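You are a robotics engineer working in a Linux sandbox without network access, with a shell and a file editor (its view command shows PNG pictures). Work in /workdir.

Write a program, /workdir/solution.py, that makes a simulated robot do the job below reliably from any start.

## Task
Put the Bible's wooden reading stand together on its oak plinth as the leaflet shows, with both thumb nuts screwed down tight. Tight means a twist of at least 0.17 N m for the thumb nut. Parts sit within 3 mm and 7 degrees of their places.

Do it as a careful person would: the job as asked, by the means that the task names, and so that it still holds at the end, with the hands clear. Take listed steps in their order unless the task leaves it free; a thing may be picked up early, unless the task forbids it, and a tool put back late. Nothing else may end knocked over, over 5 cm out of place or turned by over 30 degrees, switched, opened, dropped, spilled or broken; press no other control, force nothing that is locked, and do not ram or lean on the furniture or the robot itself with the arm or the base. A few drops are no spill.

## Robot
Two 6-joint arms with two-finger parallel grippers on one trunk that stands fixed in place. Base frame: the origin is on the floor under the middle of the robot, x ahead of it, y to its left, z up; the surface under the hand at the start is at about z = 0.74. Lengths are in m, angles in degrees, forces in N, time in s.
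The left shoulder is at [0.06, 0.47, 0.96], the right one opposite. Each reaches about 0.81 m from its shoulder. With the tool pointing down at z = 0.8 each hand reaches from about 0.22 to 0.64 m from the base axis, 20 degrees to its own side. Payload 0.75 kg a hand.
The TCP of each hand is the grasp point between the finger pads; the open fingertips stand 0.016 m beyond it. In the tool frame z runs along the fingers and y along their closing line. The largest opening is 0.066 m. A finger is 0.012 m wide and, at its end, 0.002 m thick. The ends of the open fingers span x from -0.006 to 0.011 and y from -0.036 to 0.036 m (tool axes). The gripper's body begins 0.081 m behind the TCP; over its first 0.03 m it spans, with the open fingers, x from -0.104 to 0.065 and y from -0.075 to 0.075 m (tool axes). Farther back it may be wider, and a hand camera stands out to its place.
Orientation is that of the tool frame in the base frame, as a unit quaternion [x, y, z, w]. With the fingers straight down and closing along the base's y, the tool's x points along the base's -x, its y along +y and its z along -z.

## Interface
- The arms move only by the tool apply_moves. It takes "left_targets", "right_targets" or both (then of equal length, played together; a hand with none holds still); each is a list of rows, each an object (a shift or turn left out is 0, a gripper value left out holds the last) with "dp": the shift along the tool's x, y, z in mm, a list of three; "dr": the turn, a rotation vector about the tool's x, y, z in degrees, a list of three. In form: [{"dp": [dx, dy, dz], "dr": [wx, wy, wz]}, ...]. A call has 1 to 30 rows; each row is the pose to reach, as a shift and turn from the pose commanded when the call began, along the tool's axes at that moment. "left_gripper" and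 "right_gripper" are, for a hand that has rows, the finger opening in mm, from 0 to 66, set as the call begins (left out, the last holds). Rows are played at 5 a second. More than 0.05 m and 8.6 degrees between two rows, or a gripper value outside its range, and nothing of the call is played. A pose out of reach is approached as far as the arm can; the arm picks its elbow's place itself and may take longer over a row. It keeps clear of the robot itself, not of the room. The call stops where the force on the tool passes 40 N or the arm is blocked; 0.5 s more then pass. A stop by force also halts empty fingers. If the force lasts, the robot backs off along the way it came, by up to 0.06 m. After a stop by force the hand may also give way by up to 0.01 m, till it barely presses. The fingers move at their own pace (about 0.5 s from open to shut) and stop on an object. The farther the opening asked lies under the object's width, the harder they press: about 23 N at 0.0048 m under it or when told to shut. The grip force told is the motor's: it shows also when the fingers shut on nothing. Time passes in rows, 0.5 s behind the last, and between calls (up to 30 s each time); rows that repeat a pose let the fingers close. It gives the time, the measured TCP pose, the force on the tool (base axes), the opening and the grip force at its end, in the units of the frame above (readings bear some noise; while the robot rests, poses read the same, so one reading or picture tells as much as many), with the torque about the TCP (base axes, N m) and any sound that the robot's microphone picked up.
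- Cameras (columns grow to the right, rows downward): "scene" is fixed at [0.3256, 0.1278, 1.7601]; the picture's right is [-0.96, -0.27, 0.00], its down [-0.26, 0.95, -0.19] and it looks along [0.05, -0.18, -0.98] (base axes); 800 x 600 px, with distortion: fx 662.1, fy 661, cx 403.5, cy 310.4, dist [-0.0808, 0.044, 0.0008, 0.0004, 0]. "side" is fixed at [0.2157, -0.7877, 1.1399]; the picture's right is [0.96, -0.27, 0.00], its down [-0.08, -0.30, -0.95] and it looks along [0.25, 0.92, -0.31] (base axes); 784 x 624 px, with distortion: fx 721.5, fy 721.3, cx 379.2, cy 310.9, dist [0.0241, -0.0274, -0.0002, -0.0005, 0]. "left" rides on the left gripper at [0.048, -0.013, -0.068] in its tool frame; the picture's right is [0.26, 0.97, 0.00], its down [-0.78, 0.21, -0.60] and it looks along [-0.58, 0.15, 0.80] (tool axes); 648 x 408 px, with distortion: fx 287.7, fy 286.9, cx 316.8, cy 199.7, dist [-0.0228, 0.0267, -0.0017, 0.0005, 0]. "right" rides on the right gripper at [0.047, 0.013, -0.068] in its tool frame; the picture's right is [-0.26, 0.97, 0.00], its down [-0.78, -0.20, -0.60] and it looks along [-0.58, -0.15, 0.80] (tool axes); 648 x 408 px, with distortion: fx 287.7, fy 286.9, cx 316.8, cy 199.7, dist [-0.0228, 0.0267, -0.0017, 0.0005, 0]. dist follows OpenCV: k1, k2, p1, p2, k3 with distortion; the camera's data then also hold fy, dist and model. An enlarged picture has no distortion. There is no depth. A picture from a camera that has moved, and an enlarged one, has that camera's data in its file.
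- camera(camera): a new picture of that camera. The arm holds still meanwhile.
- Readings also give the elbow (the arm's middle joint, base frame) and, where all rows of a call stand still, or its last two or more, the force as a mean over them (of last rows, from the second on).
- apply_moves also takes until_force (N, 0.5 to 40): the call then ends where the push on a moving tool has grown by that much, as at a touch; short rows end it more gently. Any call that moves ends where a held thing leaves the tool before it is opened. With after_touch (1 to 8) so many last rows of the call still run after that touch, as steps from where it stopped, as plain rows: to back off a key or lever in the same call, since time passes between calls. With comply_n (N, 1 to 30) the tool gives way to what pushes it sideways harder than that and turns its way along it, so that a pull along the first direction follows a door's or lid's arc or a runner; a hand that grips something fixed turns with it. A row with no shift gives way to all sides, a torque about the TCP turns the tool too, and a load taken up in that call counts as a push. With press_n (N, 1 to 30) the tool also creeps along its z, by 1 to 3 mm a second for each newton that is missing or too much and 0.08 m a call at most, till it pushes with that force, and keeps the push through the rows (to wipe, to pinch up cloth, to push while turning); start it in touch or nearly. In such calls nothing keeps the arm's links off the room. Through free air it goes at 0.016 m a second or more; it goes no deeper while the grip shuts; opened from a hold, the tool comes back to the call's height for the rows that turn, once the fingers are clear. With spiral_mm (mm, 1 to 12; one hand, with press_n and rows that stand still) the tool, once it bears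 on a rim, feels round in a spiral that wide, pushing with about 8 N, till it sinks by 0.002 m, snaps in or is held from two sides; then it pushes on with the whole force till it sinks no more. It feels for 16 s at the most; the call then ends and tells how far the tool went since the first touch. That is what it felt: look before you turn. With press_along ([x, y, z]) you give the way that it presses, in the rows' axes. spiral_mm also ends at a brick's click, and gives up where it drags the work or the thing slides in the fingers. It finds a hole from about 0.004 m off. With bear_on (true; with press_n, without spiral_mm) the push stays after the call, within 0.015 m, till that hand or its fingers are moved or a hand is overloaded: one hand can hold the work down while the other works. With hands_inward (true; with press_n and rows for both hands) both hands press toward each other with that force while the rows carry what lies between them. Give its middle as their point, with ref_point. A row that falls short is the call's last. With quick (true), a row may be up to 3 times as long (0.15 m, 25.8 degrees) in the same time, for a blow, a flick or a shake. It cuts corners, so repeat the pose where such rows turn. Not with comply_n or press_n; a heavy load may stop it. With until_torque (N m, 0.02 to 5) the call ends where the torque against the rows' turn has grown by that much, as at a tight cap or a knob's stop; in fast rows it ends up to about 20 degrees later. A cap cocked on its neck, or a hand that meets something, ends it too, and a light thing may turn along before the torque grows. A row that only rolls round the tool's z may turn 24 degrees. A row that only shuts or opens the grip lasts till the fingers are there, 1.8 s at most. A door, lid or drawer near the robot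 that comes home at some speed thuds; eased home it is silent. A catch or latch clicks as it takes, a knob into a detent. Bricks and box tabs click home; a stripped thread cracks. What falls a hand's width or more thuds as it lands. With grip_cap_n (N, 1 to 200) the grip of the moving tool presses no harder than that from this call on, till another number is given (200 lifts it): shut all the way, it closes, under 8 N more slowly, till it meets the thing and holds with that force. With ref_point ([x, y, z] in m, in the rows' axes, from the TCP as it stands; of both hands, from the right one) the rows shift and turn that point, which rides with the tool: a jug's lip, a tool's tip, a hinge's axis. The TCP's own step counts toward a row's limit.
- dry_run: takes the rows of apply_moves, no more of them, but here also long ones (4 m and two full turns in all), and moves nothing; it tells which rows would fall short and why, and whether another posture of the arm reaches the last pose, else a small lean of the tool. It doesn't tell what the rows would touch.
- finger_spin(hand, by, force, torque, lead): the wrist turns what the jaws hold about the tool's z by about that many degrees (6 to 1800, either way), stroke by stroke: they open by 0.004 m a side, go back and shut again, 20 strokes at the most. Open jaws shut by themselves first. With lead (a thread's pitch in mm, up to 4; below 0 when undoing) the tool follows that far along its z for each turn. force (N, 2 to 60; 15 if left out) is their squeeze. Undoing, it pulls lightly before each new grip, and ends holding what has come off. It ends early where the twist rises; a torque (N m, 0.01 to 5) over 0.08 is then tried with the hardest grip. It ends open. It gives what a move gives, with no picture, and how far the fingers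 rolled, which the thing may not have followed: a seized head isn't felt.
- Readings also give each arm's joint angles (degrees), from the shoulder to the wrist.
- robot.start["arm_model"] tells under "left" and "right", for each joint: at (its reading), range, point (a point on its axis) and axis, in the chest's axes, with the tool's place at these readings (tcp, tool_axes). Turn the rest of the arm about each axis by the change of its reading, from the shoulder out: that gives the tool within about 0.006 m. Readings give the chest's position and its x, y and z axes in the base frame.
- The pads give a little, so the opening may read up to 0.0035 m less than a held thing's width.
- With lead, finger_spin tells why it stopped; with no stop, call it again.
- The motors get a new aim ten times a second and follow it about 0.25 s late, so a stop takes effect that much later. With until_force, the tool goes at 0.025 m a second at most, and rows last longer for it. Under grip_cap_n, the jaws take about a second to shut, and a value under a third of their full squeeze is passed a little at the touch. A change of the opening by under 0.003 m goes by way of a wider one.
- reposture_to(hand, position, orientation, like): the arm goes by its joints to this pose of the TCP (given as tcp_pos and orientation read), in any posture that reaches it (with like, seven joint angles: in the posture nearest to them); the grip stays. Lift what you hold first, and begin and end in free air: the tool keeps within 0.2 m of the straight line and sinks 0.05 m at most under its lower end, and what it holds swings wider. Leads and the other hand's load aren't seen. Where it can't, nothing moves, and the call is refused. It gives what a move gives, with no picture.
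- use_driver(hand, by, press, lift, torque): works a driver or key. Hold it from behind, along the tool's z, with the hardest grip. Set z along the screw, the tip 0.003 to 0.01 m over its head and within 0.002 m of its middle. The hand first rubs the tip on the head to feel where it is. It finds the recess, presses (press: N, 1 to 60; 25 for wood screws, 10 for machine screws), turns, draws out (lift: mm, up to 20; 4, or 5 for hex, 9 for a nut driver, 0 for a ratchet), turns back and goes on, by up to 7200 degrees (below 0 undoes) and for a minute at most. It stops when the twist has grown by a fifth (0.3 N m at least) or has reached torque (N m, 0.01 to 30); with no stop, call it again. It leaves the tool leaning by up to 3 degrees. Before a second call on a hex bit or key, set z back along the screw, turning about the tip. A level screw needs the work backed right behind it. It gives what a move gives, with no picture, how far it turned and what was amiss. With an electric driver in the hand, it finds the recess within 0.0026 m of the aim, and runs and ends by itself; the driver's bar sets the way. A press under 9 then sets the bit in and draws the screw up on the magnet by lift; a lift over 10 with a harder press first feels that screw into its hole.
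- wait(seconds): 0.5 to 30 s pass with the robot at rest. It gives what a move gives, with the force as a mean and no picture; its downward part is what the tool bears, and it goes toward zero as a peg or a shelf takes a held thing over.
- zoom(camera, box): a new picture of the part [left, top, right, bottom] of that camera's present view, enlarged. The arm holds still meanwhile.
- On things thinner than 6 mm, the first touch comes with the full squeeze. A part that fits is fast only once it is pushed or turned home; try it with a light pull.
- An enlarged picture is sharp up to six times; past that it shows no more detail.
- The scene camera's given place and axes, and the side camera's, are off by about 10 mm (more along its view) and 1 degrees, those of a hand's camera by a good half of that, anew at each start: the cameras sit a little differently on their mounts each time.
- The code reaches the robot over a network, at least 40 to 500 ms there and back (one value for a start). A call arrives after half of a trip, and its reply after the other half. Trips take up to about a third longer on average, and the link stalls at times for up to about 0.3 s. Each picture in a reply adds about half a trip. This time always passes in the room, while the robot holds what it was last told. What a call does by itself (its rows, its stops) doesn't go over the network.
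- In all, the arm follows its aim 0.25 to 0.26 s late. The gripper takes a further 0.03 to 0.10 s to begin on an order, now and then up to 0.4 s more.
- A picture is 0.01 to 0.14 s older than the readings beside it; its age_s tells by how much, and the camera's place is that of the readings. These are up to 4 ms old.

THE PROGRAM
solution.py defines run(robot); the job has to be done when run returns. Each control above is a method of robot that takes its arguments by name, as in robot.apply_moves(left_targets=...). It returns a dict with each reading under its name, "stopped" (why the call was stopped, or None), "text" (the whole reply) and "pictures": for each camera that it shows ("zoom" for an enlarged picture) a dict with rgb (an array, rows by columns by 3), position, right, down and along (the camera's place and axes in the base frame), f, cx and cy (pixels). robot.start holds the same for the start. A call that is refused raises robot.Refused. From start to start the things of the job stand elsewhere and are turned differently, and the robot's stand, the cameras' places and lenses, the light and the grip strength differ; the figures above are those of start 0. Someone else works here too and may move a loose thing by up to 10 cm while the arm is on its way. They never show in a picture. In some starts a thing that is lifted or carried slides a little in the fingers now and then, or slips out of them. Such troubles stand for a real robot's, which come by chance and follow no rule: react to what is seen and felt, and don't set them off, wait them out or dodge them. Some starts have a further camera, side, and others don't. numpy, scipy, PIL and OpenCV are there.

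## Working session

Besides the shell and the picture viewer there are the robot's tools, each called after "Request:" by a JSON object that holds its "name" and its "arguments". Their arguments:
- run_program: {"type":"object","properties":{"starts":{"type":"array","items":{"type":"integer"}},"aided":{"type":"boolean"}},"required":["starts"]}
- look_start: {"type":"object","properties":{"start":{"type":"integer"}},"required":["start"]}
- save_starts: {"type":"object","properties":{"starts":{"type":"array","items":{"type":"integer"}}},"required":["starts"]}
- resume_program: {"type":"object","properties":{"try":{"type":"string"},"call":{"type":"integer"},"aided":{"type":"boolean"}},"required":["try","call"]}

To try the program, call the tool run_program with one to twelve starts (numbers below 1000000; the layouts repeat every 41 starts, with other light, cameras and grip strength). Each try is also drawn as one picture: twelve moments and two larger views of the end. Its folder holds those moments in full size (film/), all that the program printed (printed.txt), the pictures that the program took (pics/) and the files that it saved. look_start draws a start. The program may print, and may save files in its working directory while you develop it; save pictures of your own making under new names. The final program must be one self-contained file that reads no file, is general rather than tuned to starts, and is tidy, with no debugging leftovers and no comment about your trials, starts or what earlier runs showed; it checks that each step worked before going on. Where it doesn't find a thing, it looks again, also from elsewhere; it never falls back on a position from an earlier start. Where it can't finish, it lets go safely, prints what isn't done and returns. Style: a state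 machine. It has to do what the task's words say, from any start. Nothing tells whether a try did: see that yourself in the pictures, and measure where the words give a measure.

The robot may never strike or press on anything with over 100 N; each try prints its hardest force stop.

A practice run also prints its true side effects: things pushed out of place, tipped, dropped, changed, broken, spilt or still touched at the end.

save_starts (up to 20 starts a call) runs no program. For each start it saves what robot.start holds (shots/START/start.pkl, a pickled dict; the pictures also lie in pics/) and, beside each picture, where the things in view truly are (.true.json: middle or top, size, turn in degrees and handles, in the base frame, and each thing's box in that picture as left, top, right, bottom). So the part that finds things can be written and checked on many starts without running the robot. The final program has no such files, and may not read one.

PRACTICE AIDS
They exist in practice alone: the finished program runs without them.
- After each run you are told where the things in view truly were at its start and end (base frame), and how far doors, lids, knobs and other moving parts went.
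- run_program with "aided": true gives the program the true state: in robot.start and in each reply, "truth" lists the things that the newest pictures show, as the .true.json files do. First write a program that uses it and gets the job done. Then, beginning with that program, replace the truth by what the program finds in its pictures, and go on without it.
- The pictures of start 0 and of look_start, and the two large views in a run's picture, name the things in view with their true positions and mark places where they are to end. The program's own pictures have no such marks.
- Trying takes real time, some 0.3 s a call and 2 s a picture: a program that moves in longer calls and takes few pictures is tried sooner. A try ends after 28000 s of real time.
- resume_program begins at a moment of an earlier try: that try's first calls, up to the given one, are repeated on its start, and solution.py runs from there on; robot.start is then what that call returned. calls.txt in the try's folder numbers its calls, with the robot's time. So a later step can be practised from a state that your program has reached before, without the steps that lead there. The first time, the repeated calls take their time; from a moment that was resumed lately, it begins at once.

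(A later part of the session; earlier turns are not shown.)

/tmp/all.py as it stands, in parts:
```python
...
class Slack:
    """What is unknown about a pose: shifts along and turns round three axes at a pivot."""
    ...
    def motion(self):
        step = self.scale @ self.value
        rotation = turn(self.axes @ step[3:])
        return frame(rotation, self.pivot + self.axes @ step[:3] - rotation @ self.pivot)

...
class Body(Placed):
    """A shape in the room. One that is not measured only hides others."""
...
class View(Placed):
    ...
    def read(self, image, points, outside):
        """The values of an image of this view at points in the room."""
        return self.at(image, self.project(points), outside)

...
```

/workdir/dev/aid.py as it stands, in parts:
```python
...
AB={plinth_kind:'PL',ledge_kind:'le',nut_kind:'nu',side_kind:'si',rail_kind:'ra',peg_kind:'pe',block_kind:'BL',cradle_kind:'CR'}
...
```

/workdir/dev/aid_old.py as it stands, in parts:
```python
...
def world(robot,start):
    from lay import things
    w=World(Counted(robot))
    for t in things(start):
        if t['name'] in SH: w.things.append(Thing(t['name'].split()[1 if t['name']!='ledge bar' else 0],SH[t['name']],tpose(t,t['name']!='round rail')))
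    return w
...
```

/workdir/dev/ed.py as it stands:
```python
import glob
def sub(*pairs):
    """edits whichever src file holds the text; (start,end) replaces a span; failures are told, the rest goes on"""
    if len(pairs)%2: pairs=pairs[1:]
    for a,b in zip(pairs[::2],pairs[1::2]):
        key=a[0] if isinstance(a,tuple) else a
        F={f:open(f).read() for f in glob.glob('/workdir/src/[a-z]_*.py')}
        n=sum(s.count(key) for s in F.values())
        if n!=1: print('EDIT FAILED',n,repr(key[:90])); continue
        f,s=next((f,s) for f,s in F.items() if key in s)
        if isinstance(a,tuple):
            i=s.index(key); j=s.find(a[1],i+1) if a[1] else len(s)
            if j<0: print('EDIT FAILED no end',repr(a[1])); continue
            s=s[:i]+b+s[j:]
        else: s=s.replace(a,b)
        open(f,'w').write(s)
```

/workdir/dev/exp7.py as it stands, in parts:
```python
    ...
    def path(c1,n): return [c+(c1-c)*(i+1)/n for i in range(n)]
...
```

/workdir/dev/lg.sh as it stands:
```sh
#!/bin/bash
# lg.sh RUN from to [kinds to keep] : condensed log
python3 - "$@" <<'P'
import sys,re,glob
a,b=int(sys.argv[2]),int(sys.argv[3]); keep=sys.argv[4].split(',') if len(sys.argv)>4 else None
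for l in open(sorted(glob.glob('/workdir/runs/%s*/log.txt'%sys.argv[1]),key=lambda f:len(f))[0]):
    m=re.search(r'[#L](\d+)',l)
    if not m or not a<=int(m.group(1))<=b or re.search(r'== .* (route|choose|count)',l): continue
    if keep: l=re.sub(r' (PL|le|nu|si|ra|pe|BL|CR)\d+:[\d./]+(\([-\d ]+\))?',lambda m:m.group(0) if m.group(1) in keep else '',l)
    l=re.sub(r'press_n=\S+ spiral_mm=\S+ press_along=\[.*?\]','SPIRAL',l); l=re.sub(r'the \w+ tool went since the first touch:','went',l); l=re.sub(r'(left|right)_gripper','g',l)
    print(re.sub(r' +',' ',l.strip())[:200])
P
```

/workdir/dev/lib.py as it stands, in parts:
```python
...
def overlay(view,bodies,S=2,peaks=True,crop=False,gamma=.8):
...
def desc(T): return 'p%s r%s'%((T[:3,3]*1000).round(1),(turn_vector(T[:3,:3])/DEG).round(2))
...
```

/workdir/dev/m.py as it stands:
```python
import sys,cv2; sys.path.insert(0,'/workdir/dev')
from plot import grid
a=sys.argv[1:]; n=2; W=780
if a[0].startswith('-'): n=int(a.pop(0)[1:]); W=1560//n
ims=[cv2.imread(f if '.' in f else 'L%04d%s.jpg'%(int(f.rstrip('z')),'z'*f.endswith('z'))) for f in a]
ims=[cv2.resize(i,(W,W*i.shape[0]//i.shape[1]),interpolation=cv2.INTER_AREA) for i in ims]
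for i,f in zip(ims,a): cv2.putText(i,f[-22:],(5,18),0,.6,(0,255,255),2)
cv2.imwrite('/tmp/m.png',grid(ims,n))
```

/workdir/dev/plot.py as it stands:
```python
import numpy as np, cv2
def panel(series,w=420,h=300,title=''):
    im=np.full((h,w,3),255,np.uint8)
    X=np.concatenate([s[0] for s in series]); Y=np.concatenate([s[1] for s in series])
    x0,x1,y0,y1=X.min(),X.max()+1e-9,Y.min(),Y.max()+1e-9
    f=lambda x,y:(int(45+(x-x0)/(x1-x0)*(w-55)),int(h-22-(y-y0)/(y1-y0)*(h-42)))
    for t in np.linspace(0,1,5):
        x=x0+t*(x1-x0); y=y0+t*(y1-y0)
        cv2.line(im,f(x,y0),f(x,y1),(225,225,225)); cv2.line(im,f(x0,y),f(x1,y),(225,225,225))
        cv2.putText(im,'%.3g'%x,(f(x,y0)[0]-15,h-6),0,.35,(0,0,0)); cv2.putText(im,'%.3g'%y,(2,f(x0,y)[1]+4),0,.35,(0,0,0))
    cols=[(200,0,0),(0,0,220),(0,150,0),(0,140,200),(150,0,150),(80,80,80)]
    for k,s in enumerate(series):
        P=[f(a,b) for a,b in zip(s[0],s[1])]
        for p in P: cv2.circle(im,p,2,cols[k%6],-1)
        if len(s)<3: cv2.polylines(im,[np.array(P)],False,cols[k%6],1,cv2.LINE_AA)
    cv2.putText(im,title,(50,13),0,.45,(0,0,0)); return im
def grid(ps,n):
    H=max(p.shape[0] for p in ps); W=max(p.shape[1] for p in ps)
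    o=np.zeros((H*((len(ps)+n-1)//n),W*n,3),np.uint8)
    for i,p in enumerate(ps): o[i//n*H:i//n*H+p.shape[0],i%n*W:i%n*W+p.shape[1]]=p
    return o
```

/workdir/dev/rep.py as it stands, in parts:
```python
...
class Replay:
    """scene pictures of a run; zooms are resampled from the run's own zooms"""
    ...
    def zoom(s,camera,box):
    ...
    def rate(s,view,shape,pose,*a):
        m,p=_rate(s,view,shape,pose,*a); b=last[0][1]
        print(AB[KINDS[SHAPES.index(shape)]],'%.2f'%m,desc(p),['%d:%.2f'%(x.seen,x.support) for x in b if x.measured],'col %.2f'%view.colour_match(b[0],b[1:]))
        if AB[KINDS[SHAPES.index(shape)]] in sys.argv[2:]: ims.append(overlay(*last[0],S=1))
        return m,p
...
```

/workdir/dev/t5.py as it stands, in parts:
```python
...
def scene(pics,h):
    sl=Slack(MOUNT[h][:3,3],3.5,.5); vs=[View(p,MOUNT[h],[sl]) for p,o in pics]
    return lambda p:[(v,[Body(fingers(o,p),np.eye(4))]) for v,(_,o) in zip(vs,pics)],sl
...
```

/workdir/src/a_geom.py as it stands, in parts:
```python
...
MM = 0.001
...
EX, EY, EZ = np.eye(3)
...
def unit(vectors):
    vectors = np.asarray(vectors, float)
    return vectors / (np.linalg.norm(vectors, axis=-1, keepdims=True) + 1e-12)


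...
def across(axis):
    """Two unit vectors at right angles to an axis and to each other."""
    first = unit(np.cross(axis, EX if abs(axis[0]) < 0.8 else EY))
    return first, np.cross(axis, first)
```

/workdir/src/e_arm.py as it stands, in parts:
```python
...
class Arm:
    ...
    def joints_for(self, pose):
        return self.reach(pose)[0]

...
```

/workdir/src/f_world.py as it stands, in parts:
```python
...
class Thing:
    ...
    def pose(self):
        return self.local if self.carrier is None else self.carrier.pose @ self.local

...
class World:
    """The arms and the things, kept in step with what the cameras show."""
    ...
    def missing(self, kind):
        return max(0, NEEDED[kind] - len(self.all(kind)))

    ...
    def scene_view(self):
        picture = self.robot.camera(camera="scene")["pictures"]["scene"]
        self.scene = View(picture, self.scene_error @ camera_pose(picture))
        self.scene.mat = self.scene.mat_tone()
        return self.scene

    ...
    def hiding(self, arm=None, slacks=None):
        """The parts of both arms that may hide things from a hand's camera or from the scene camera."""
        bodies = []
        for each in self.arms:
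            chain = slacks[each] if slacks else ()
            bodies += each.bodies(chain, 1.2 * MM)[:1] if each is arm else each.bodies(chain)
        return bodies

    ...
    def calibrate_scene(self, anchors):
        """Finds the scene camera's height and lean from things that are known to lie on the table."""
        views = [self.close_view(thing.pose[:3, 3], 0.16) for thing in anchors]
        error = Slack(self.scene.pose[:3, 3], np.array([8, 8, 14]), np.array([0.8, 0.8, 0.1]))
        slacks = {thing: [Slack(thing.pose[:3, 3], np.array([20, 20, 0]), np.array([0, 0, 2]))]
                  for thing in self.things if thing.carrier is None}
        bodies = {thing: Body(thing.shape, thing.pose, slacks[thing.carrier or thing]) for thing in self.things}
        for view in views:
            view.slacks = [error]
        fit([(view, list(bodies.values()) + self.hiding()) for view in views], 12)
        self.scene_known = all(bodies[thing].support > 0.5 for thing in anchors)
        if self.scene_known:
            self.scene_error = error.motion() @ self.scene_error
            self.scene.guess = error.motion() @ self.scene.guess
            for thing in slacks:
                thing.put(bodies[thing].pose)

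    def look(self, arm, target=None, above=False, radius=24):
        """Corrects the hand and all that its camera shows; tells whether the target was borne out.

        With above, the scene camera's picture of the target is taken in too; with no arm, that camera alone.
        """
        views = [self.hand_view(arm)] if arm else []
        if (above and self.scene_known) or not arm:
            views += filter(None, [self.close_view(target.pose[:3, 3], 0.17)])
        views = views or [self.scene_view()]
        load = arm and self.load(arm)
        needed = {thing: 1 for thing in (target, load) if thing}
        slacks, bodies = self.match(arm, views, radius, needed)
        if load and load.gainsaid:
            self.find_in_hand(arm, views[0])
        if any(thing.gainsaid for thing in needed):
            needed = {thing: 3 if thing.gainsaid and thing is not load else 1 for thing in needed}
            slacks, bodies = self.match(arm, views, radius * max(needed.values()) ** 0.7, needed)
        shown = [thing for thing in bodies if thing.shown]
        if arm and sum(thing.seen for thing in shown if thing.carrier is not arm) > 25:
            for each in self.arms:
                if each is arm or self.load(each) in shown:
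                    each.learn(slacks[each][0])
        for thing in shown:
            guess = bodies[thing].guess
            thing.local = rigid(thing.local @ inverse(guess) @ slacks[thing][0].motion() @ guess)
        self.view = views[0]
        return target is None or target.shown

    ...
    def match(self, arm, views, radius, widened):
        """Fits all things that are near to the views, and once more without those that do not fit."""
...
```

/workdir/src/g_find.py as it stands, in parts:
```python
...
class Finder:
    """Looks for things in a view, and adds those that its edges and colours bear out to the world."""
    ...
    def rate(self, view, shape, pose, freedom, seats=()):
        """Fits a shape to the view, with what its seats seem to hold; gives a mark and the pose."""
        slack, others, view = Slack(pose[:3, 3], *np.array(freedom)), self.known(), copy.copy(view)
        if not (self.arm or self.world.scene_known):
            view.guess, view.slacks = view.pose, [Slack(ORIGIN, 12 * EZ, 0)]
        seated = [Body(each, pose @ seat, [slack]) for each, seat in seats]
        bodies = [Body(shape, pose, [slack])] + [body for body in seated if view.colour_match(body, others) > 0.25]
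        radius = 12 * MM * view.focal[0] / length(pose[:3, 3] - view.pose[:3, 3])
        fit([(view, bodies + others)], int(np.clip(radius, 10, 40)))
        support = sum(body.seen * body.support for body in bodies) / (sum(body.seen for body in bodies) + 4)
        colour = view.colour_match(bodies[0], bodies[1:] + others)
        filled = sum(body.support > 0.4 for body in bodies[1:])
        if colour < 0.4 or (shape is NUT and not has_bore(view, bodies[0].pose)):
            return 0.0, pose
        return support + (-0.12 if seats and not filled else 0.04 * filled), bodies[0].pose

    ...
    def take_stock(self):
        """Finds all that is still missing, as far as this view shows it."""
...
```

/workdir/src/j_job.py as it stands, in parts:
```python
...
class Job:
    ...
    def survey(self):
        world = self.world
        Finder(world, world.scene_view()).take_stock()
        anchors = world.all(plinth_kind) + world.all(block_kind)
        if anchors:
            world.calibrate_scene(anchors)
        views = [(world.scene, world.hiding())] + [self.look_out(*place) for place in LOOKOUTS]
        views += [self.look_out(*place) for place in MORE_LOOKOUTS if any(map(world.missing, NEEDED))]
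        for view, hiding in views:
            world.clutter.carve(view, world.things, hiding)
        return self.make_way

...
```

```bash
cd /workdir/dev; cat >> rep.py <<'P'
    anchors=w.all(plinth_kind)+w.all(block_kind); w.calibrate_scene(anchors); b=last[0][1]
    print('known',w.scene_known,['%d:%.2f'%(x.seen,x.support) for x in b if x.measured],desc(w.scene_error),[ (s.scale@s.value/np.r_[[MM]*3,[DEG]*3]).round(1) for s in last[0][0].slacks])
    if 'cal' in sys.argv: cv2.imwrite('/tmp/m.png',grid(ims[:5]+[overlay(*last[0],S=1)],2))
P
./py rep.py 042_start62 BL cal
```

```text
PL 0.79 p[ 578.  -270.5  740. ] r[ 0.    0.   94.33] ['568:0.79'] col 0.88
PL 0.62 p[ 578.2 -270.6  740. ] r[  0.     0.   -85.58] ['564:0.63'] col 0.88
BL 0.27 p[420.3  41.6 740. ] r[ 0.    0.   -0.03] ['171:0.40'] col 0.64
BL 0.27 p[420.3  41.6 740. ] r[  0.     0.   179.97] ['171:0.40'] col 0.63
BL -0.05 p[426.   50.8 740. ] r[ 0.    0.   44.93] ['274:0.07'] col 0.52
BL -0.05 p[426.   50.8 740. ] r[  -0.     -0.   -135.07] ['274:0.07'] col 0.54
BL 0.14 p[442.7  31.5 740. ] r[  0.    0.  179.9] ['216:0.27'] col 0.66
BL 0.14 p[442.7  31.5 740. ] r[ 0.   0.  -0.1] ['216:0.27'] col 0.66
BL -0.08 p[420.8  25.2 740. ] r[  0.     0.   132.57] ['262:0.04'] col 0.53
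BL -0.08 p[420.8  25.2 740. ] r[  0.     0.   -47.43] ['262:0.04'] col 0.51
BL 0.12 p[454.5   3.2 740. ] r[ 0.    0.   90.15] ['249:0.24'] col 0.51
BL 0.12 p[454.5   3.2 740. ] r[  0.     0.   -89.85] ['249:0.24'] col 0.52
BL 0.03 p[619.7  80.2 740. ] r[ 0.    0.   -0.02] ['263:0.15'] col 0.42
BL 0.03 p[619.7  80.2 740. ] r[  0.     0.   179.98] ['263:0.15'] col 0.43
BL 0.00 p[621.  80. 740.] r[  0.   0. 176.] ['241:0.15', '174:0.05'] col 0.36
BL 0.13 p[606.1  80.  740. ] r[ 0.    0.   -0.03] ['262:0.25'] col 0.44
BL 0.16 p[454.5  70.5 740. ] r[ 0.    0.   90.07] ['275:0.28'] col 0.54
BL 0.16 p[454.5  70.5 740. ] r[  0.     0.   -89.93] ['275:0.28'] col 0.54
BL 0.00 p[621.  80. 740.] r[  0.   0. 176.] ['238:0.16', '174:0.04'] col 0.36
BL 0.11 p[606.2  80.  740. ] r[0.   0.   0.01] ['248:0.23'] col 0.44
BL -0.05 p[632.5  60.5 740. ] r[  0.     0.   118.69] ['297:0.07'] col 0.43
BL 0.18 p[632.4  56.3 740. ] r[  0.     0.   -65.32] ['274:0.06', '179:0.08', '45:0.85'] col 0.49
BL 0.04 p[611.7  46.2 740. ] r[ 0.    0.   81.82] ['279:0.16'] col 0.50
BL 0.04 p[616.9  45.  740. ] r[ -0.    -0.   -97.38] ['272:0.16', '171:0.15'] col 0.54
CR 0.90 p[435.3  39.9 740. ] r[ 0.    0.   90.11] ['288:0.86', '246:0.87'] col 0.84
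CR 0.27 p[428.7  40.9 740. ] r[  -0.     -0.   -179.95] ['410:0.39'] col 0.74
CR 0.90 p[435.3  39.9 740. ] r[ 0.    0.   90.11] ['288:0.86', '246:0.87'] col 0.84
CR 0.27 p[428.7  40.9 740. ] r[  -0.     -0.   -179.95] ['410:0.39'] col 0.74
CR 0.05 p[453.9  41.1 740. ] r[0.   0.   0.15] ['410:0.17'] col 0.69
CR 0.08 p[449.4  40.3 740. ] r[ 0.   0.  89.9] ['292:0.20'] col 0.75
CR 0.05 p[453.9  41.1 740. ] r[  -0.     -0.   -179.83] ['412:0.17'] col 0.69
CR 0.74 p[435.4  39.9 740. ] r[  0.     0.   -89.97] ['291:0.87'] col 0.77
ra 0.00 p[483.3  40.  760. ] r[ 0.    0.   90.11] ['246:0.02'] col 0.00
ra 0.88 p[435.4  39.8 760. ] r[ 0.    0.   90.14] ['246:0.90'] col 0.69
ra 0.00 p[387.3  39.8 760. ] r[ 0.    0.   90.11] ['245:0.01'] col 0.00
le 0.00 p[ 635.8 -266.1  759. ] r[ 0.    0.   94.33] ['306:0.40'] col 0.00
nu 0.00 p[ 643.5 -367.8  773. ] r[ 0.    0.   94.33] ['70:0.12'] col 0.14
nu 0.00 p[ 628.1 -164.4  773. ] r[ 0.    0.   94.33] ['63:0.14'] col 0.11
si 0.14 p[ 563.5 -357.4  747. ] r[-5.24  4.1  94.77] ['136:0.14'] col 0.97
si 0.13 p[ 550.9 -185.9  746.9] r[ 1.16  2.89 94.02] ['112:0.13'] col 1.00
ra 0.00 p[ 587.  -269.8  794.8] r[ 0.    0.   94.33] ['252:0.07'] col 0.00
ra 0.00 p[ 553.1 -272.4  828.8] r[ 0.    0.   94.33] ['259:0.05'] col 0.00
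ra 0.00 p[ 519.2 -274.9  862.8] r[ 0.    0.   94.33] ['257:0.05'] col 0.00
pe 0.00 p[ 639. -308.  761.] r[ 0.    0.   94.33] ['79:0.05'] col 0.00
pe 0.00 p[ 632.7 -224.2  761. ] r[ 0.    0.   94.33] ['75:0.05'] col 0.00
nu 0.00 p[ 643.5 -367.8  779.5] r[ 0.    0.   94.33] ['69:0.12'] col 0.18
nu 0.00 p[ 628.1 -164.4  779.5] r[ 0.    0.   94.33] ['61:0.11'] col 0.12
le 0.69 p[ 453.5 -243.8  740. ] r[ 0.    0.   90.92] ['314:0.70'] col 0.75
nu 0.00 p[591.6  96.8 740. ] r[0. 0. 0.] ['61:0.18'] col 0.39
nu 0.16 p[591.9  92.5 755. ] r[180.  -0.  -0.] ['66:0.17'] col 0.45
nu 0.77 p[ 390.8 -254.3  740. ] r[0. 0. 0.] ['61:0.82'] col 0.74
nu 0.61 p[ 391. -255.  755.] r[180.   0.   0.] ['69:0.65'] col 0.71
nu 0.00 p[651.6  96.8 740. ] r[0. 0. 0.] ['62:0.16'] col 0.41
nu 0.16 p[652.7  91.4 755. ] r[180.   0.   0.] ['68:0.17'] col 0.45
nu 0.00 p[535.2 260.  740. ] r[0. 0. 0.] ['58:0.13'] col 0.36
nu 0.00 p[535.2 260.  755. ] r[180.   0.   0.] ['64:0.12'] col 0.39
nu 0.79 p[ 328.1 -344.6  740. ] r[ 0.  0. 30.] ['65:0.84'] col 0.67
nu 0.63 p[ 328.2 -345.   755. ] r[173.87  46.59   0.  ] ['72:0.67'] col 0.67
ra 0.90 p[339.8 -46.3 748. ] r[ 0.    0.   82.23] ['245:0.92'] col 0.72
ra 0.90 p[549.1 192.1 748. ] r[  0.     0.   173.98] ['256:0.91'] col 0.70
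['PL', 'CR', 'ra', 'le', 'nu', 'nu', 'ra', 'ra']
known False ['565:0.27', '0:0.00', '0:0.00', '257:0.73', '62:0.88', '0:0.00', '0:0.00', '0:0.00'] p[0. 0. 0.] r[0. 0. 0.] [array([11.6, -2.1, -3.6,  0.3,  1.8,  0. ])]
```

View /tmp/m.png

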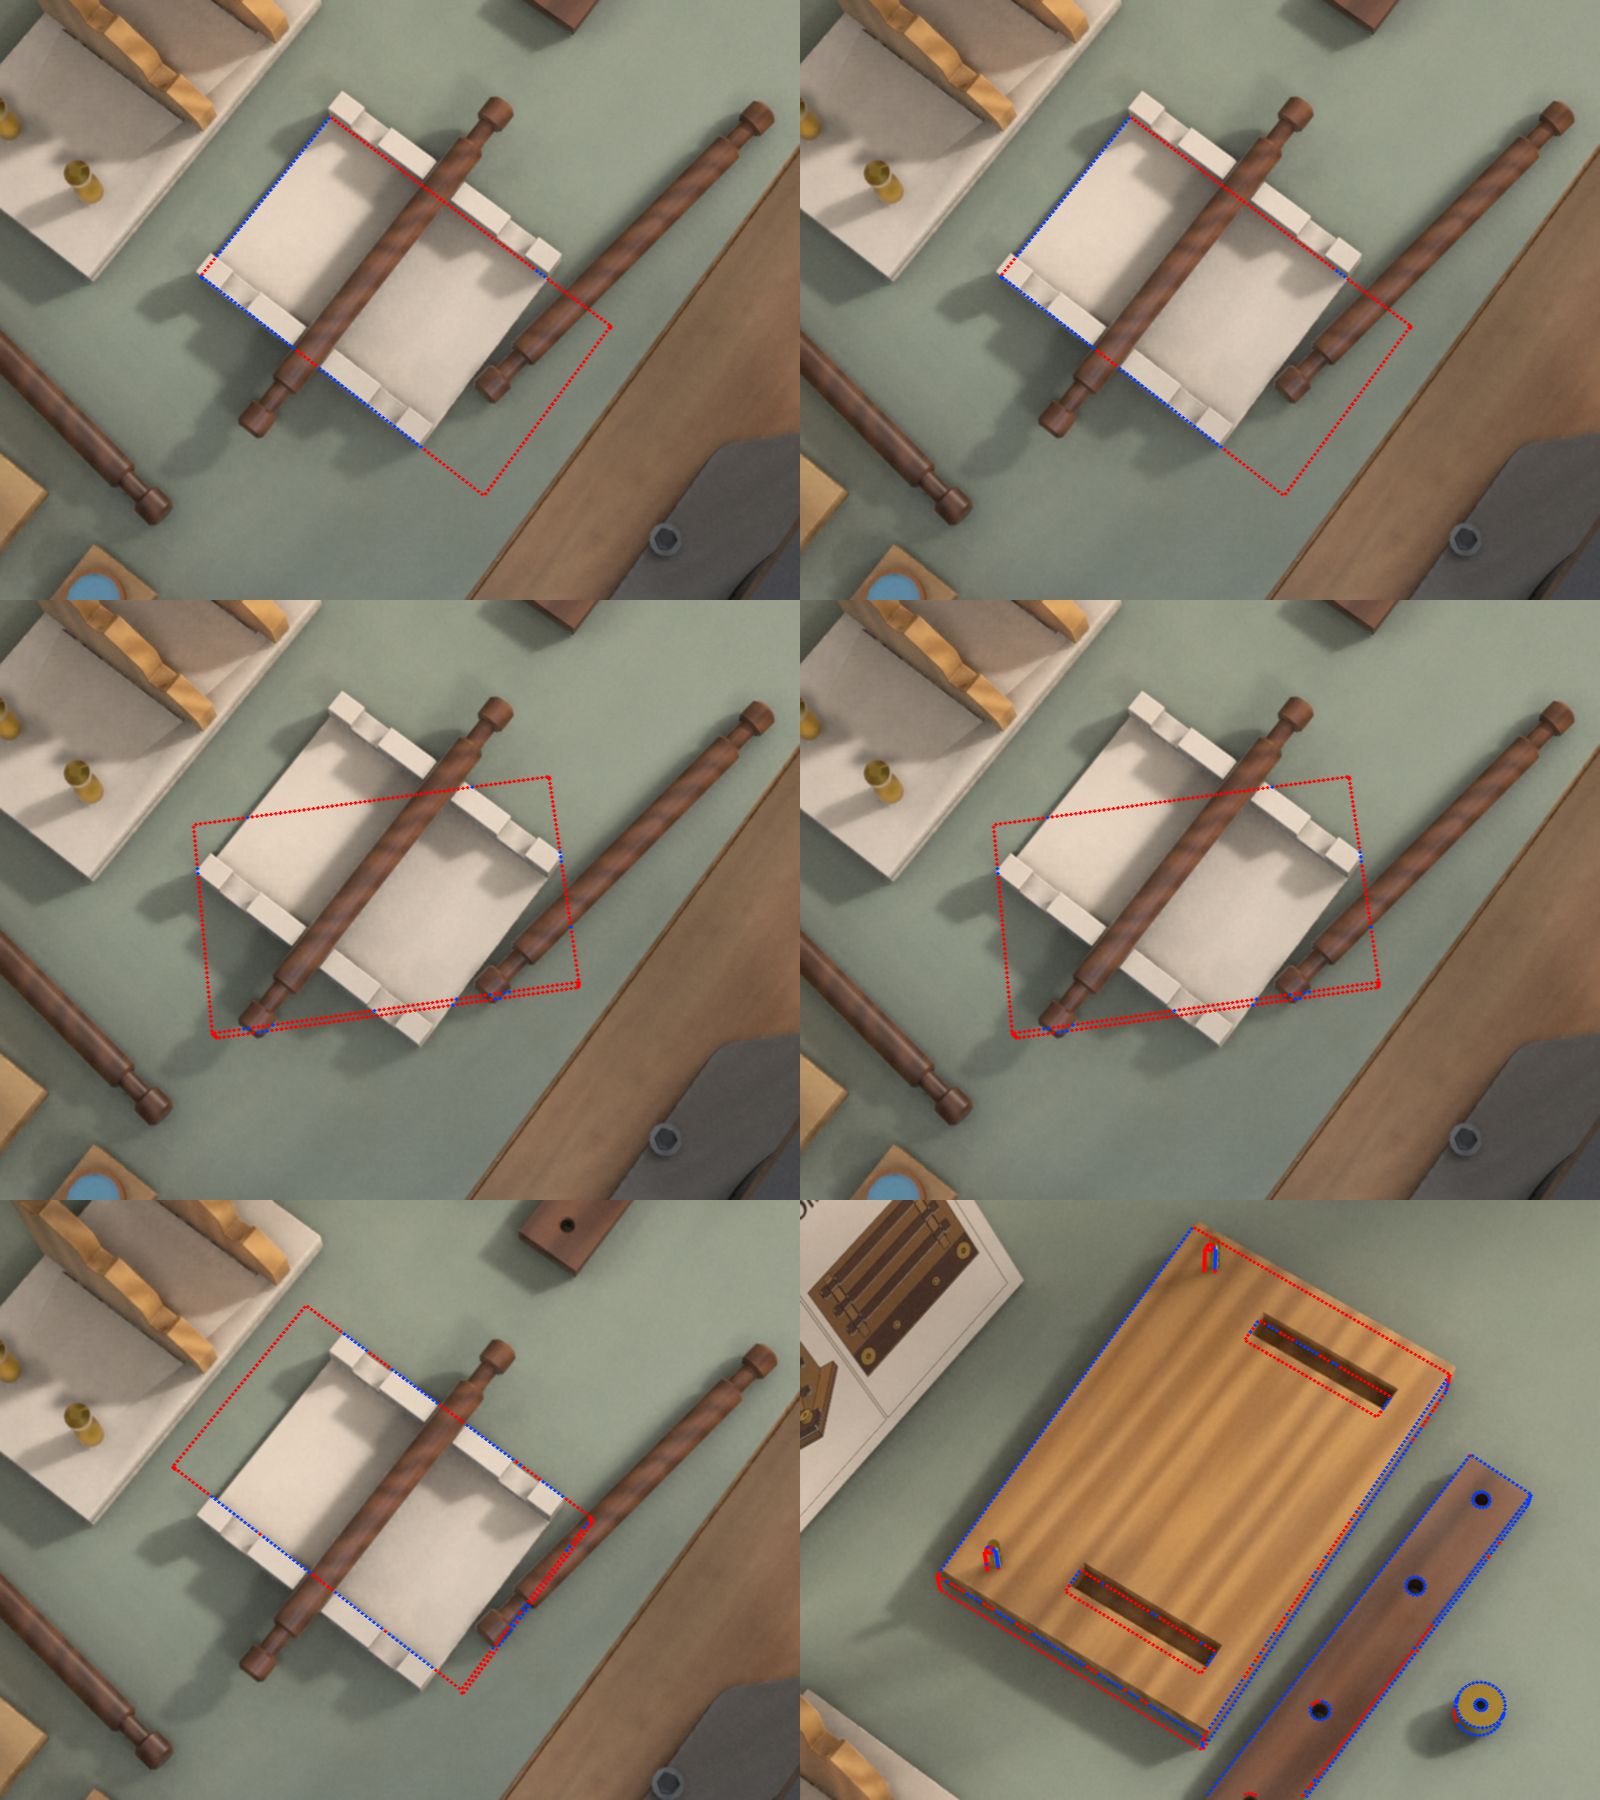

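```bash
cd /workdir/dev; cat > t27.py <<'P'
"""scene survey + calibration on the pictures of all runs"""
from rep import *
import multiprocessing as mp
def one(d):
    name=d.split('/')[-1]
    try: r=Replay(name)
    except Exception as e: return name+' -'
    w=World(r)
    for a in w.arms: a.joints=a.joints_for(a.rest)
    G=World.match.__globals__; G=Finder.rate.__globals__; _fit=G['fit']; last=[None]
    def spy(sights,*b): last[0]=sights; return _fit(sights,*b)
    t0=time.time(); Finder(w,w.scene_view()).take_stock()
    miss=' '.join(AB[k] for k in (plinth_kind,block_kind,cradle_kind) if not w.all(k))+' '+' '.join('%s%d'%(AB[k],w.missing(k)) for k in NEEDED if w.missing(k))
    anchors=w.all(plinth_kind)+w.all(block_kind); G['fit']=spy; t1=time.time()
    if anchors: w.calibrate_scene(anchors)
    G['fit']=_fit
    if not anchors: return name+' no anchors '+miss
    b=last[0][0][1]; s=last[0][0][0].slacks[0]
    return '%s %s %.0f+%.0fs sup %s cam %s miss %s'%(name,'ok' if w.scene_known else 'FAILED',t1-t0,time.time()-t1,' '.join('%.2f'%x.support for x in b if x.shape in(PLINTH,BLOCK)),(s.scale@s.value/np.r_[[MM]*3,[DEG]*3]).round(1)[2:5],miss)
if __name__=='__main__':
    D={}
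    for d in sorted(glob.glob('/workdir/runs/0[234]*_start*')):
        if len(glob.glob(d+'/pics/00*zoom.png'))>3 and os.path.exists(d+'/pics/003_scene.png'): D[int(d.split('start')[-1])]=d
    if sys.argv[1:]: D={k:v for k,v in D.items() if str(k) in sys.argv[1:]}
    print(len(D),flush=True)
    with mp.Pool(2) as p:
        for o in p.imap(one,[D[k] for k in sorted(D)]): print(o,flush=True)
P
sed -i 's/^from rep import \*/from rep import *\nimport os/' t27.py; cat lib.py | head -20; df -h /workdir | tail -1; (OMP_NUM_THREADS=1 timeout 570 ./py t27.py > /tmp/t27a.txt 2>&1; cat /tmp/t27a.txt)
```

```text
import glob,pickle,sys,os
sys.path.insert(0,'/workdir/dev')
exec(''.join(open(f).read() for f in sorted(glob.glob('/workdir/src/[a-z]_*.py'))))
from plot import panel,grid
np.set_printoptions(precision=3,suppress=True,linewidth=200)
def overlay(view,bodies,S=2,peaks=True,crop=False,gamma=.8):
    im=cv2.resize((255*(view.rgb[:,:,::-1]/255)**gamma).astype(np.uint8),None,fx=S,fy=S,interpolation=cv2.INTER_CUBIC)
    e=Edges(view,bodies,[],4)
    ag=(e.strengths*np.exp(-.5*(e.offsets/1.5)**2)).max(1) if len(e.points) else []
    for p,a in zip(e.pixels,ag):
        q=((p+.5)*S-.5)*16
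        cv2.circle(im,(int(q[0]),int(q[1])),18,(255,60,0) if a>.4 else (0,0,255),-1,cv2.LINE_AA,4)
    if crop and len(e.points):
        lo=np.maximum((e.pixels.min(0)-15)*S,0).astype(int); hi=((e.pixels.max(0)+15)*S).astype(int); im=im[lo[1]:hi[1],lo[0]:hi[0]]
    return im
def load(f): return pickle.load(open(f,'rb'))[0]
def desc(T): return 'p%s r%s'%((T[:3,3]*1000).round(1),(turn_vector(T[:3,:3])/DEG).round(2))
def loadpng(f):
    import json
    p=json.load(open(f[:-4]+'.json')); p['rgb']=cv2.imread(f)[:,:,::-1]; return p
/dev/vda        252G   19G   63G  23% /
2
040_start57 ok 22+3s sup 0.87 0.74 cam [ 6.2 -0.3 -0.5] miss  
042_start62 FAILED 51+2s sup 0.27 cam [-3.6  0.3  1.8] miss BL si2 pe2
```

```bash
cd /workdir/runs; for d in *; do n=$(find $d/pics -name "0[0-3]*_zoom.png" 2>/dev/null | wc -l); [ $n -gt 3 ] && echo -n "$d:$n "; done; echo; find 042_start63*/pics -name "00*.png" | sort | tr '\n' ' '
```

```text
003_start0:10 008_start0:9 020_start0:13 021_start0:10 028_start0:11 028_start37:19 029_start0:11 029_start2:13 032_start0:11 032_start2:13 032_start35:13 032_start37:14 033_start3:12 033_start35:14 034_start3:12 034_start35:14 035_start11:11 035_start14:29 035_start4:12 035_start5:12 036_start14:29 036_start21:13 036_start32:30 036_start5:12 037_start14:14 037_start21:13 037_start41:11 037_start42:11 037_start43:13 037_start47:11 037_start48:12 037_start49:11 038_start14:15 038_start21:13 038_start43:13 038_start46:12 038_start48:12 038_start50:13 038_start51:12 038_start53:12 039_start44:12 039_start45:12 039_start52:15 039_start54:12 039_start56:14 039_start57:11 040_start44:12 040_start45:12 040_start52:15 040_start54:12 040_start57:11 041_start58:12 041_start59:13 041_start60:12 041_start61:18 042_start62:19 042_start63:11 042_start64:23 042_start65:12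 042_start66:12 042_start67:13 042_start68:12 042_start69:12 
042_start63/pics/000_left.png 042_start63/pics/000_right.png 042_start63/pics/000_scene.png 042_start63/pics/000_side.png 042_start63/pics/004_scene.png 042_start63/pics/005_zoom.png 042_start63/pics/006_zoom.png 042_start63/pics/007_zoom.png 042_start63/pics/008_zoom.png 
```

```bash
cd /workdir/dev; sed -i "s#        if len(glob.glob(d+'/pics/00\*zoom.png'))>3 and os.path.exists(d+'/pics/003_scene.png')#        if len(glob.glob(d+'/pics/0[01]*zoom.png'))>5 and d.split('/')[-1]>'033' and d.split('/')[-1][:3]!='040'#" t27.py; (OMP_NUM_THREADS=1 timeout 575 ./py t27.py > /tmp/t27a.txt 2>&1; cat /tmp/t27a.txt)
```

```text
36
034_start3 ok 23+3s sup 0.87 0.82 cam [-10.7  -0.3   0. ] miss  
035_start4 ok 24+3s sup 0.89 0.88 cam [ 3.3 -0.2  0.9] miss  
036_start5 ok 20+2s sup 0.88 0.93 cam [ 7.  -0.1 -0.5] miss  
035_start11 ok 17+2s sup 0.82 0.97 cam [15.5 -0.1 -0.2] miss  
038_start14 ok 32+3s sup 0.85 0.88 cam [-12.4   0.1  -0.2] miss  
038_start21 ok 26+3s sup 0.85 0.89 cam [-1.   0.5  0.3] miss  
036_start32 ok 40+6s sup 0.78 0.84 cam [11.6 -0.2  0.4] miss  
034_start35 ok 28+4s sup 0.87 0.80 cam [16.  -1.3  0.6] miss  
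037_start41 ok 29+3s sup 0.91 0.90 cam [31.7 -0.9  1.8] miss  pe2
037_start42 ok 19+3s sup 0.86 0.94 cam [11.1 -0.1  0.6] miss  
038_start43 ok 26+3s sup 0.88 0.90 cam [11.3  0.6 -0.1] miss  
039_start44 ok 24+3s sup 0.83 0.89 cam [16.9 -0.1  0. ] miss  
039_start45 ok 23+3s sup 0.89 0.98 cam [-6.3 -0.3  0.1] miss  
038_start46 ok 24+3s sup 0.92 0.88 cam [-6.2 -0.5  0.4] miss  
037_start47 ok 19+2s sup 0.87 0.83 cam [ 3.8  0.3 -0. ] miss  
038_start48 ok 23+3s sup 0.85 0.94 cam [9.7 0.4 1.1] miss  
037_start49 ok 21+3s sup 0.86 0.87 cam [-6.3  0.3  0.9] miss  
038_start50 ok 23+3s sup 0.91 0.74 cam [8.9 0.7 1.5] miss  
038_start51 ok 21+3s sup 0.87 0.89 cam [20.1 -0.1  0.7] miss  
039_start52 ok 29+1s sup 0.89 cam [-15.   -0.7  -0.8] miss BL nu1 si2 pe2
038_start53 ok 20+2s sup 0.88 0.93 cam [ 0.1  0.2 -0.3] miss  
039_start54 ok 21+3s sup 0.88 0.89 cam [ 8.9 -0.3  0.2] miss  
039_start56 ok 32+1s sup 0.78 cam [ 2.2 -0.6 -0.1] miss BL si2 pe2
039_start57 ok 20+3s sup 0.87 0.74 cam [ 6.2 -0.3 -0.5] miss  
041_start58 ok 23+3s sup 0.79 0.92 cam [ 3.   0.1 -0.3] miss  
041_start59 ok 25+3s sup 0.86 0.90 cam [-1.3 -0.1  0.7] miss  
041_start60 ok 21+3s sup 0.82 0.89 cam [-4.1  0.8 -0.5] miss  
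041_start61 ok 37+4s sup 0.88 0.89 cam [25.7  0.2 -1. ] miss  pe1
042_start62 FAILED 45+2s sup 0.27 cam [-3.6  0.3  1.8] miss BL si2 pe2
042_start63 ok 21+3s sup 0.90 0.86 cam [ 3.4 -0.6 -1. ] miss  
042_start64 ok 66+5s sup 0.89 0.93 cam [-9.2 -0.9 -1. ] miss CR ra1 pe1
042_start65 ok 24+3s sup 0.84 0.91 cam [14.3 -0.   0.1] miss  
042_start66 ok 22+4s sup 0.89 0.86 cam [ 8.8 -0.5 -0.5] miss  
042_start67 ok 27+3s sup 0.87 0.82 cam [ 7.6 -0.1  0.1] miss  
042_start68 ok 24+3s sup 0.86 0.72 cam [-10.1   0.4  -0.7] miss  
042_start69 ok 25+3s sup 0.86 0.90 cam [-10.7  -0.2   0.6] miss  
```

```bash
cd /workdir/dev; cat > /tmp/e.py <<'P'
from ed import sub
sub('''            view.guess, view.slacks = view.pose, [Slack(ORIGIN, 12 * EZ, 0)]
''','''            sight = unit(pose[:3, 3] - view.pose[:3, 3])
            view.guess, view.slacks = view.pose, [Slack(ORIGIN, 14 * EZ, 0, np.array([*across(sight), sight]).T)]
''',
('''        error = Slack(self.scene.pose[:3, 3], np.array([8, 8, 14])''','''    def look(self, arm, target'''),
'''        eye = self.scene.pose[:3, 3]
        for farther in (0, 18, -18, 36):
            error = Slack(eye, np.array([8, 8, 14]), np.array([0.8, 0.8, 0.1]))
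            error.value[:3] = farther * MM * unit(eye - anchors[0].pose[:3, 3]) / error.scale.diagonal()[:3]
            slacks = {thing: [Slack(thing.pose[:3, 3], np.array([20, 20, 0]), np.array([0, 0, 2]))]
                      for thing in self.things if thing.carrier is None}
            bodies = {thing: Body(thing.shape, thing.pose, slacks[thing.carrier or thing]) for thing in self.things}
            for view in views:
                view.slacks = [error]
            fit([(view, list(bodies.values()) + self.hiding()) for view in views], 16)
            self.scene_known = all(bodies[thing].support > 0.6 for thing in anchors)
            if self.scene_known:
                self.scene_error = error.motion() @ self.scene_error
                self.scene.guess = error.motion() @ self.scene.guess
                for thing in slacks:
                    thing.put(bodies[thing].pose)
                return

''',
'''            world.calibrate_scene(anchors)
''','''            world.calibrate_scene(anchors)
            Finder(world, world.scene).take_stock()
''')
P
./py /tmp/e.py; grep -n "def across" -A6 ../src/a_geom.py
python3 - <<'P'
s=open('t27.py').read()
s=s.replace("""    if not anchors: return""","""    t2=time.time(); Finder(w,w.scene).take_stock()
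    miss+=' -> %.0fs '%(time.time()-t2)+' '.join(AB[k] for k in (plinth_kind,block_kind,cradle_kind) if not w.all(k))+' '+' '.join('%s%d'%(AB[k],w.missing(k)) for k in NEEDED if w.missing(k))
    if not anchors: return""").replace("time.time()-t1,","t2-t1,")
open('t27.py','w').write(s)
P
(OMP_NUM_THREADS=1 timeout 575 ./py t27.py 62 41 52 56 61 64 50 57 68 51 44 35 14 32 > /tmp/t27b.txt 2>&1; cat /tmp/t27b.txt)
```

```text
104:def across(axis):
105-    """Two unit vectors at right angles to an axis and to each other."""
106-    first = unit(np.cross(axis, EX if abs(axis[0]) < 0.8 else EY))
107-    return first, np.cross(axis, first)
14
038_start14 ok 43+4s sup 0.86 0.85 cam [-12.4   0.2  -0.4] miss   -> 0s  
036_start32 ok 53+7s sup 0.81 0.86 cam [ 4.9 -0.1 -0.1] miss   -> 0s  
034_start35 ok 32+4s sup 0.88 0.78 cam [13.  -0.8  0.2] miss   -> 0s  
037_start41 ok 22+4s sup 0.85 0.89 cam [27.1 -0.8  0.5] miss   -> 0s  
039_start44 ok 26+4s sup 0.81 0.92 cam [13.5 -0.3  0. ] miss   -> 0s  
038_start50 ok 28+3s sup 0.90 0.95 cam [2.7 0.2 0.8] miss   -> 0s  
038_start51 ok 28+3s sup 0.87 0.89 cam [15.5 -0.3  0.2] miss   -> 0s  
039_start52 ok 35+2s sup 0.88 cam [-14.8  -0.7  -0.8] miss BL nu1 si2 pe2 -> 10s  
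039_start56 ok 36+1s sup 0.78 cam [ 2.4 -0.7 -0.1] miss BL si2 pe2 -> 8s BL si2 pe2
039_start57 ok 19+3s sup 0.87 0.71 cam [ 4.  -0.4 -0.4] miss   -> 0s  
041_start61 ok 26+5s sup 0.85 0.85 cam [23.9 -0.1 -0.6] miss   -> 0s  
042_start62 ok 48+2s sup 0.84 cam [-7.3  0.6  1.2] miss BL si2 pe2 -> 7s  
042_start64 ok 59+4s sup 0.85 0.78 cam [-12.1   0.3  -0.5] miss CR ra1 -> 6s  
042_start68 ok 28+3s sup 0.86 0.73 cam [-6.6  0.5 -0.5] miss   -> 0s  
```

```bash
cd /workdir/dev; ./lg.sh 042_start62 675 760 si | cut -c1-180; cd ../runs/042_start62*; python3 ../../dev/m.py -3 692 695 711
```

```text
L675 r ok 1.4s
== #675 1021s/1067s check nu
== #675 1021s/1069s approach si r[0 -10 66 t59 c2.7]
#676 1025s n2 r [ 520.9 -238.2 824.3] F[-1 -1 -8] o42.4 tz-0.07
#677 1028s n13 r [529. -37. 837.7] F[-11 -12 4] o32.3 tz-0.36 g=32.0
#678 1030s n2 r [533.1 -40.3 836.9] F[ -6 -10 3] o32.3 tz0.17
L679 r ok 1.8s si108:0.77/0.9(21 -8 0) si88:0.64/0.9(21 -8 1)
== #679 1030s/1074s pick si
#680 1032s n4 r [565.8 -41.9 819.6] F[-11 -15 6] o32.3 tz-0.11
L681 r ok 2.2s si99:0.79/0.8(21 -9 0) si77:0.54/0.9(21 -8 1)
#682 1034s n3 r [579.7 -43. 813.9] F[-12 -14 6] o32.3 tz-0.35
#683 1036s n2 r [581.5 -40.4 812.1] F[-13 -16 6] o32.3 tz0.12
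#684 1037s n2 r [585.6 -40.1 812.9] F[-14 -16 5] o32.3 tz0.31
#685 1038s n2 r [586.5 -39.8 813.3] F[-13 -16 6] o11.4 tz0.36 g=0.0
#686 1040s n6 r [586.3 -41.3 833.4] F[ 15 18 -10] o11.4 tz0.35
L687 r ok 1.2s si40:0.73/0.9(21 -9 1) si89:0.57/0.9(21 -8 1) HOLD p[ -0.1 -15.8 73.2] r[-90.69 91.2 52.77]
== #687 1040s/1084s hand_over si l[0 15 55 t84 c3.2] at p[400.6 10.6 814.5] r[12.07 -0.42 -0.09]
#688 1044s n3 r [584.9 -43.3 847.8] F[ 4 5 -8] o11.2 tz0.35
#689 1050s n28 r [347.8 -28.6 880.2] F[2 2 4] o11.2 tz0.28
#690 1054s n14 r [402.6 -16.9 894.2] F[11 9 -9] o11.2 tz-0.15
L691 r ok 2.2s si35:0.74/1.0(19 -10 2) HOLD p[ -0.1 -15.4 73.2] r[-90.68 90.78 53.11]
#692 1060s n21 l [399.7 107.7 899.4] F[2 0 4] o31.9 tz-0.31 g=32.0
L693 l ok 1.0s si10:0.99/1.0(19 -9 0)
#694 1062s n6 l [397.2 53.8 879.8] F[-9 7 5] o31.9 tz-0.28
L695 l NO 1.3s si38:0.33/0.8(20 -8 -1)
!! #695 TROUBLE the left camera does not show the notched side where it should be
== #695 1062s/1102s recover si
#696 1065s n8 l [396. 56.2 995.9] F[ 1 0 -8] o31.9 tz-0.16
#697 1070s n21 l [ 314.6 585.7 1026. ] F[10 5 2] o31.9 tz0.00
#698 1072s n2 r [405.9 -19.1 894. ] F[ 9 7 -10] o11.2 tz0.11
== #699 1072s/1108s search si
L701 S ok 2.1s
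L702 S ok 6.9s si137:0.72/1.0(19 -9 4) si140:0.82/1.0(22 -8 1)
L703 S ok 18.7s si138:0.72/1.0(20 -8 5) si13:0.93/0.8(22 -9 1)
L704 S ok 16.4s si77:0.70/1.0(19 -8 4) si50:0.85/1.0(21 -8 1)
L705 S ok 16.0s si139:0.73/1.0(19 -8 5) si172:0.81/1.0(22 -8 1)
== #705 1072s/1172s make_way si
== #705 1072s/1173s hand_over si l[0 15 55 t84 c3.2] at p[402. 10.7 817.1] r[11.55 -2.02 -0.42]
#706 1083s n2 r [399.8 -18.8 891.1] F[-8 -6 5] o11.2 tz-0.27
L707 r ok 3.2s si36:0.72/1.0(19 -9 2) HOLD p[ -0. -15.4 73.1] r[-90.8 90.88 53.53]
#708 1089s n21 l [396.6 104.1 901.1] F[ 2 -1 4] o31.9 tz-0.27 g=32.0
L709 l ok 1.2s si8:0.99/1.0(19 -9 1)
#710 1091s n6 l [393.7 52.4 882. ] F[-8 7 5] o31.9 tz-0.24
L711 l NO 1.1s si30:0.24/0.8(19 -10 1)
!! #711 TROUBLE the left camera does not show the notched side where it should be
== #711 1091s/1198s recover si
#712 1094s n8 l [391.6 54.1 998.2] F[ 1 0 -9] o31.9 tz-0.16
#713 1099s n21 l [ 313.4 586.8 1023.4] F[9 4 2] o31.9 tz0.01
#714 1100s n2 r [402.6 -19.1 889. ] F[ 4 2 -1] o11.2 tz0.19
== #715 1100s/1205s search si
L717 S ok 2.1s
L718 S ok 3.8s si139:0.74/1.0(20 -9 4) si140:0.82/1.0(22 -8 1)
L719 S ok 2.7s si139:0.75/1.0(20 -8 5) si17:0.85/0.9(22 -8 1)
L720 S ok 4.0s si64:0.76/1.0(19 -8 5) si51:0.83/1.0(21 -8 1)
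L721 S ok 4.1s si140:0.74/1.0(19 -8 6) si172:0.81/0.9(22 -8 1)
== #721 1100s/1224s make_way si
== #721 1100s/1226s hand_over si l[0 15 55 t84 c3.2] at p[401.5 10.8 816.7] r[11.56 -1.59 -0.33]
#722 1112s n2 r [399.8 -18.3 891. ] F[-7 -4 4] o11.2 tz-0.16
L723 r ok 1.6s si36:0.72/1.0(19 -10 3) HOLD p[ -0. -15.4 73.1] r[-90.67 90.88 53.29]
#724 1118s n21 l [395. 105.1 901.5] F[ 3 -1 4] o31.9 tz-0.30 g=32.0
L725 l ok 1.4s si8:0.99/1.0(19 -10 2)
#726 1121s n6 l [391.2 50.6 883.9] F[-8 8 5] o31.9 tz-0.29
L727 l NO 1.7s si32:0.27/0.9(19 -10 3)
!! #727 TROUBLE the left camera does not show the notched side where it should be
== #727 1121s/1239s recover si
#728 1124s n8 l [ 390.6 50.7 1001.6] F[ 0 -1 -8] o31.9 tz-0.05
#729 1129s n21 l [ 316.6 587.8 1023.8] F[10 5 2] o31.9 tz0.01
#730 1130s n2 l [ 313.8 586.6 1026.4] F[ 6 2 -3] o31.9 tz0.01
#731 1131s n2 r [401.7 -18.3 890. ] F[ 4 2 -2] o11.2 tz0.32
== #732 1131s/1246s search si
L734 S ok 1.5s
L735 S ok 2.6s si140:0.76/1.0(19 -9 4) si138:0.80/1.0(22 -8 1)
L736 S ok 2.4s si140:0.74/1.0(19 -8 6) si13:0.91/0.9(22 -9 1)
L737 S ok 2.6s si65:0.73/1.0(19 -8 5) si50:0.84/1.0(21 -8 1)
L738 S ok 3.3s si142:0.75/1.0(19 -8 8) si172:0.81/1.0(22 -8 1)
== #738 1131s/1261s make_way si
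== #738 1131s/1261s lay_down si
#739 1142s n7 r [ 385.8 -136.4 846.7] F[ 11 4 -11] o11.2 tz0.26
#740 1143s n2 r [ 386.3 -137.5 836.1] F[-8 -3 5] o11.2 tz-0.14
L741 r ok 3.4s si36:0.71/1.0(19 -10 0) HOLD p[ -0.1 -15.4 73.2] r[-90.79 90.81 53.59]
#742 1146s n3 r [ 387.2 -133.5 832.7] F[-6 -5 5] o11.2 tz0.26
#743 1147s n2 r [ 388.4 -133.7 827.2] F[-2 -3 4] o11.2 tz0.29
#744 1148s n2 r [ 387.2 -134.1 823.4] F[-8 -4 6] o11.2 tz-0.13
#745 1150s n2 r [ 388.6 -133.3 823.2] F[-9 -5 9] o11.2 tz-0.10
#746 1151s n2 r [ 388.8 -133.1 823.2] F[-8 -4 6] o11.2 tz0.03
#747 1152s n2 r [ 388.9 -133. 823. ] F[-6 -4 5] o32.3 tz0.04 g=32.0
#748 1154s n7 r [ 390.2 -174.6 849.1] F[ 9 5 -9] o32.3 tz-0.26
L749 r ok 2.0s si100:0.81/0.9(18 -10 0)
== #749 1154s/1283s make_way si
== #749 1154s/1284s approach si r[0 -9 66 t24 c1.3]
#750 1163s n28 r [ 367.7 -158.6 866.3] F[ 2 0 -7] o32.3 tz0.13 g=32.0
#751 1164s n3 r [ 374. -156.1 869.5] F[ 1 0 -7] o32.3 tz0.11 g=32.0
L752 r ok 1.6s si81:0.92/0.8(19 -10 0)
== #752 1164s/1289s pick si
#753 1166s n4 r [ 373.2 -142.5 837. ] F[-8 -7 4] o32.3 tz0.24
L754 r ok 1.5s si82:0.88/0.9(19 -11 0)
#755 1168s n3 r [ 374.7 -136.2 824.5] F[-8 -6 5] o32.3 tz0.19
#756 1170s n2 r [ 375. -134.6 820.1] F[-8 -6 3] o32.3 tz0.13
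#757 1171s n2 r [ 374.6 -133.5 818.1] F[-8 -7 3] o32.3 tz0.15
#758 1172s n2 r [ 375.3 -133.4 815.9] F[-7 -6 4] o32.3 tz0.21
#759 1173s n2 r [ 375. -132.6 816.3] F[-9 -6 3] o11.0 tz-0.08 g=0.0
#760 1175s n6 r [ 372.4 -133.2 840.8] F[ 0 0 -9] o11.0 tz-0.23[ WARN:0@0.013] global loadsave.cpp:275 findDecoder imread_('L0692.jpg'): can't open/read file: check file path/integrity
Traceback (most recent call last):
  File "/workdir/runs/042_start62/../../dev/m.py", line 6, in <module>
    ims=[cv2.resize(i,(W,W*i.shape[0]//i.shape[1]),interpolation=cv2.INTER_AREA) for i in ims]
                           ^^^^^^^
AttributeError: 'NoneType' object has no attribute 'shape'
```

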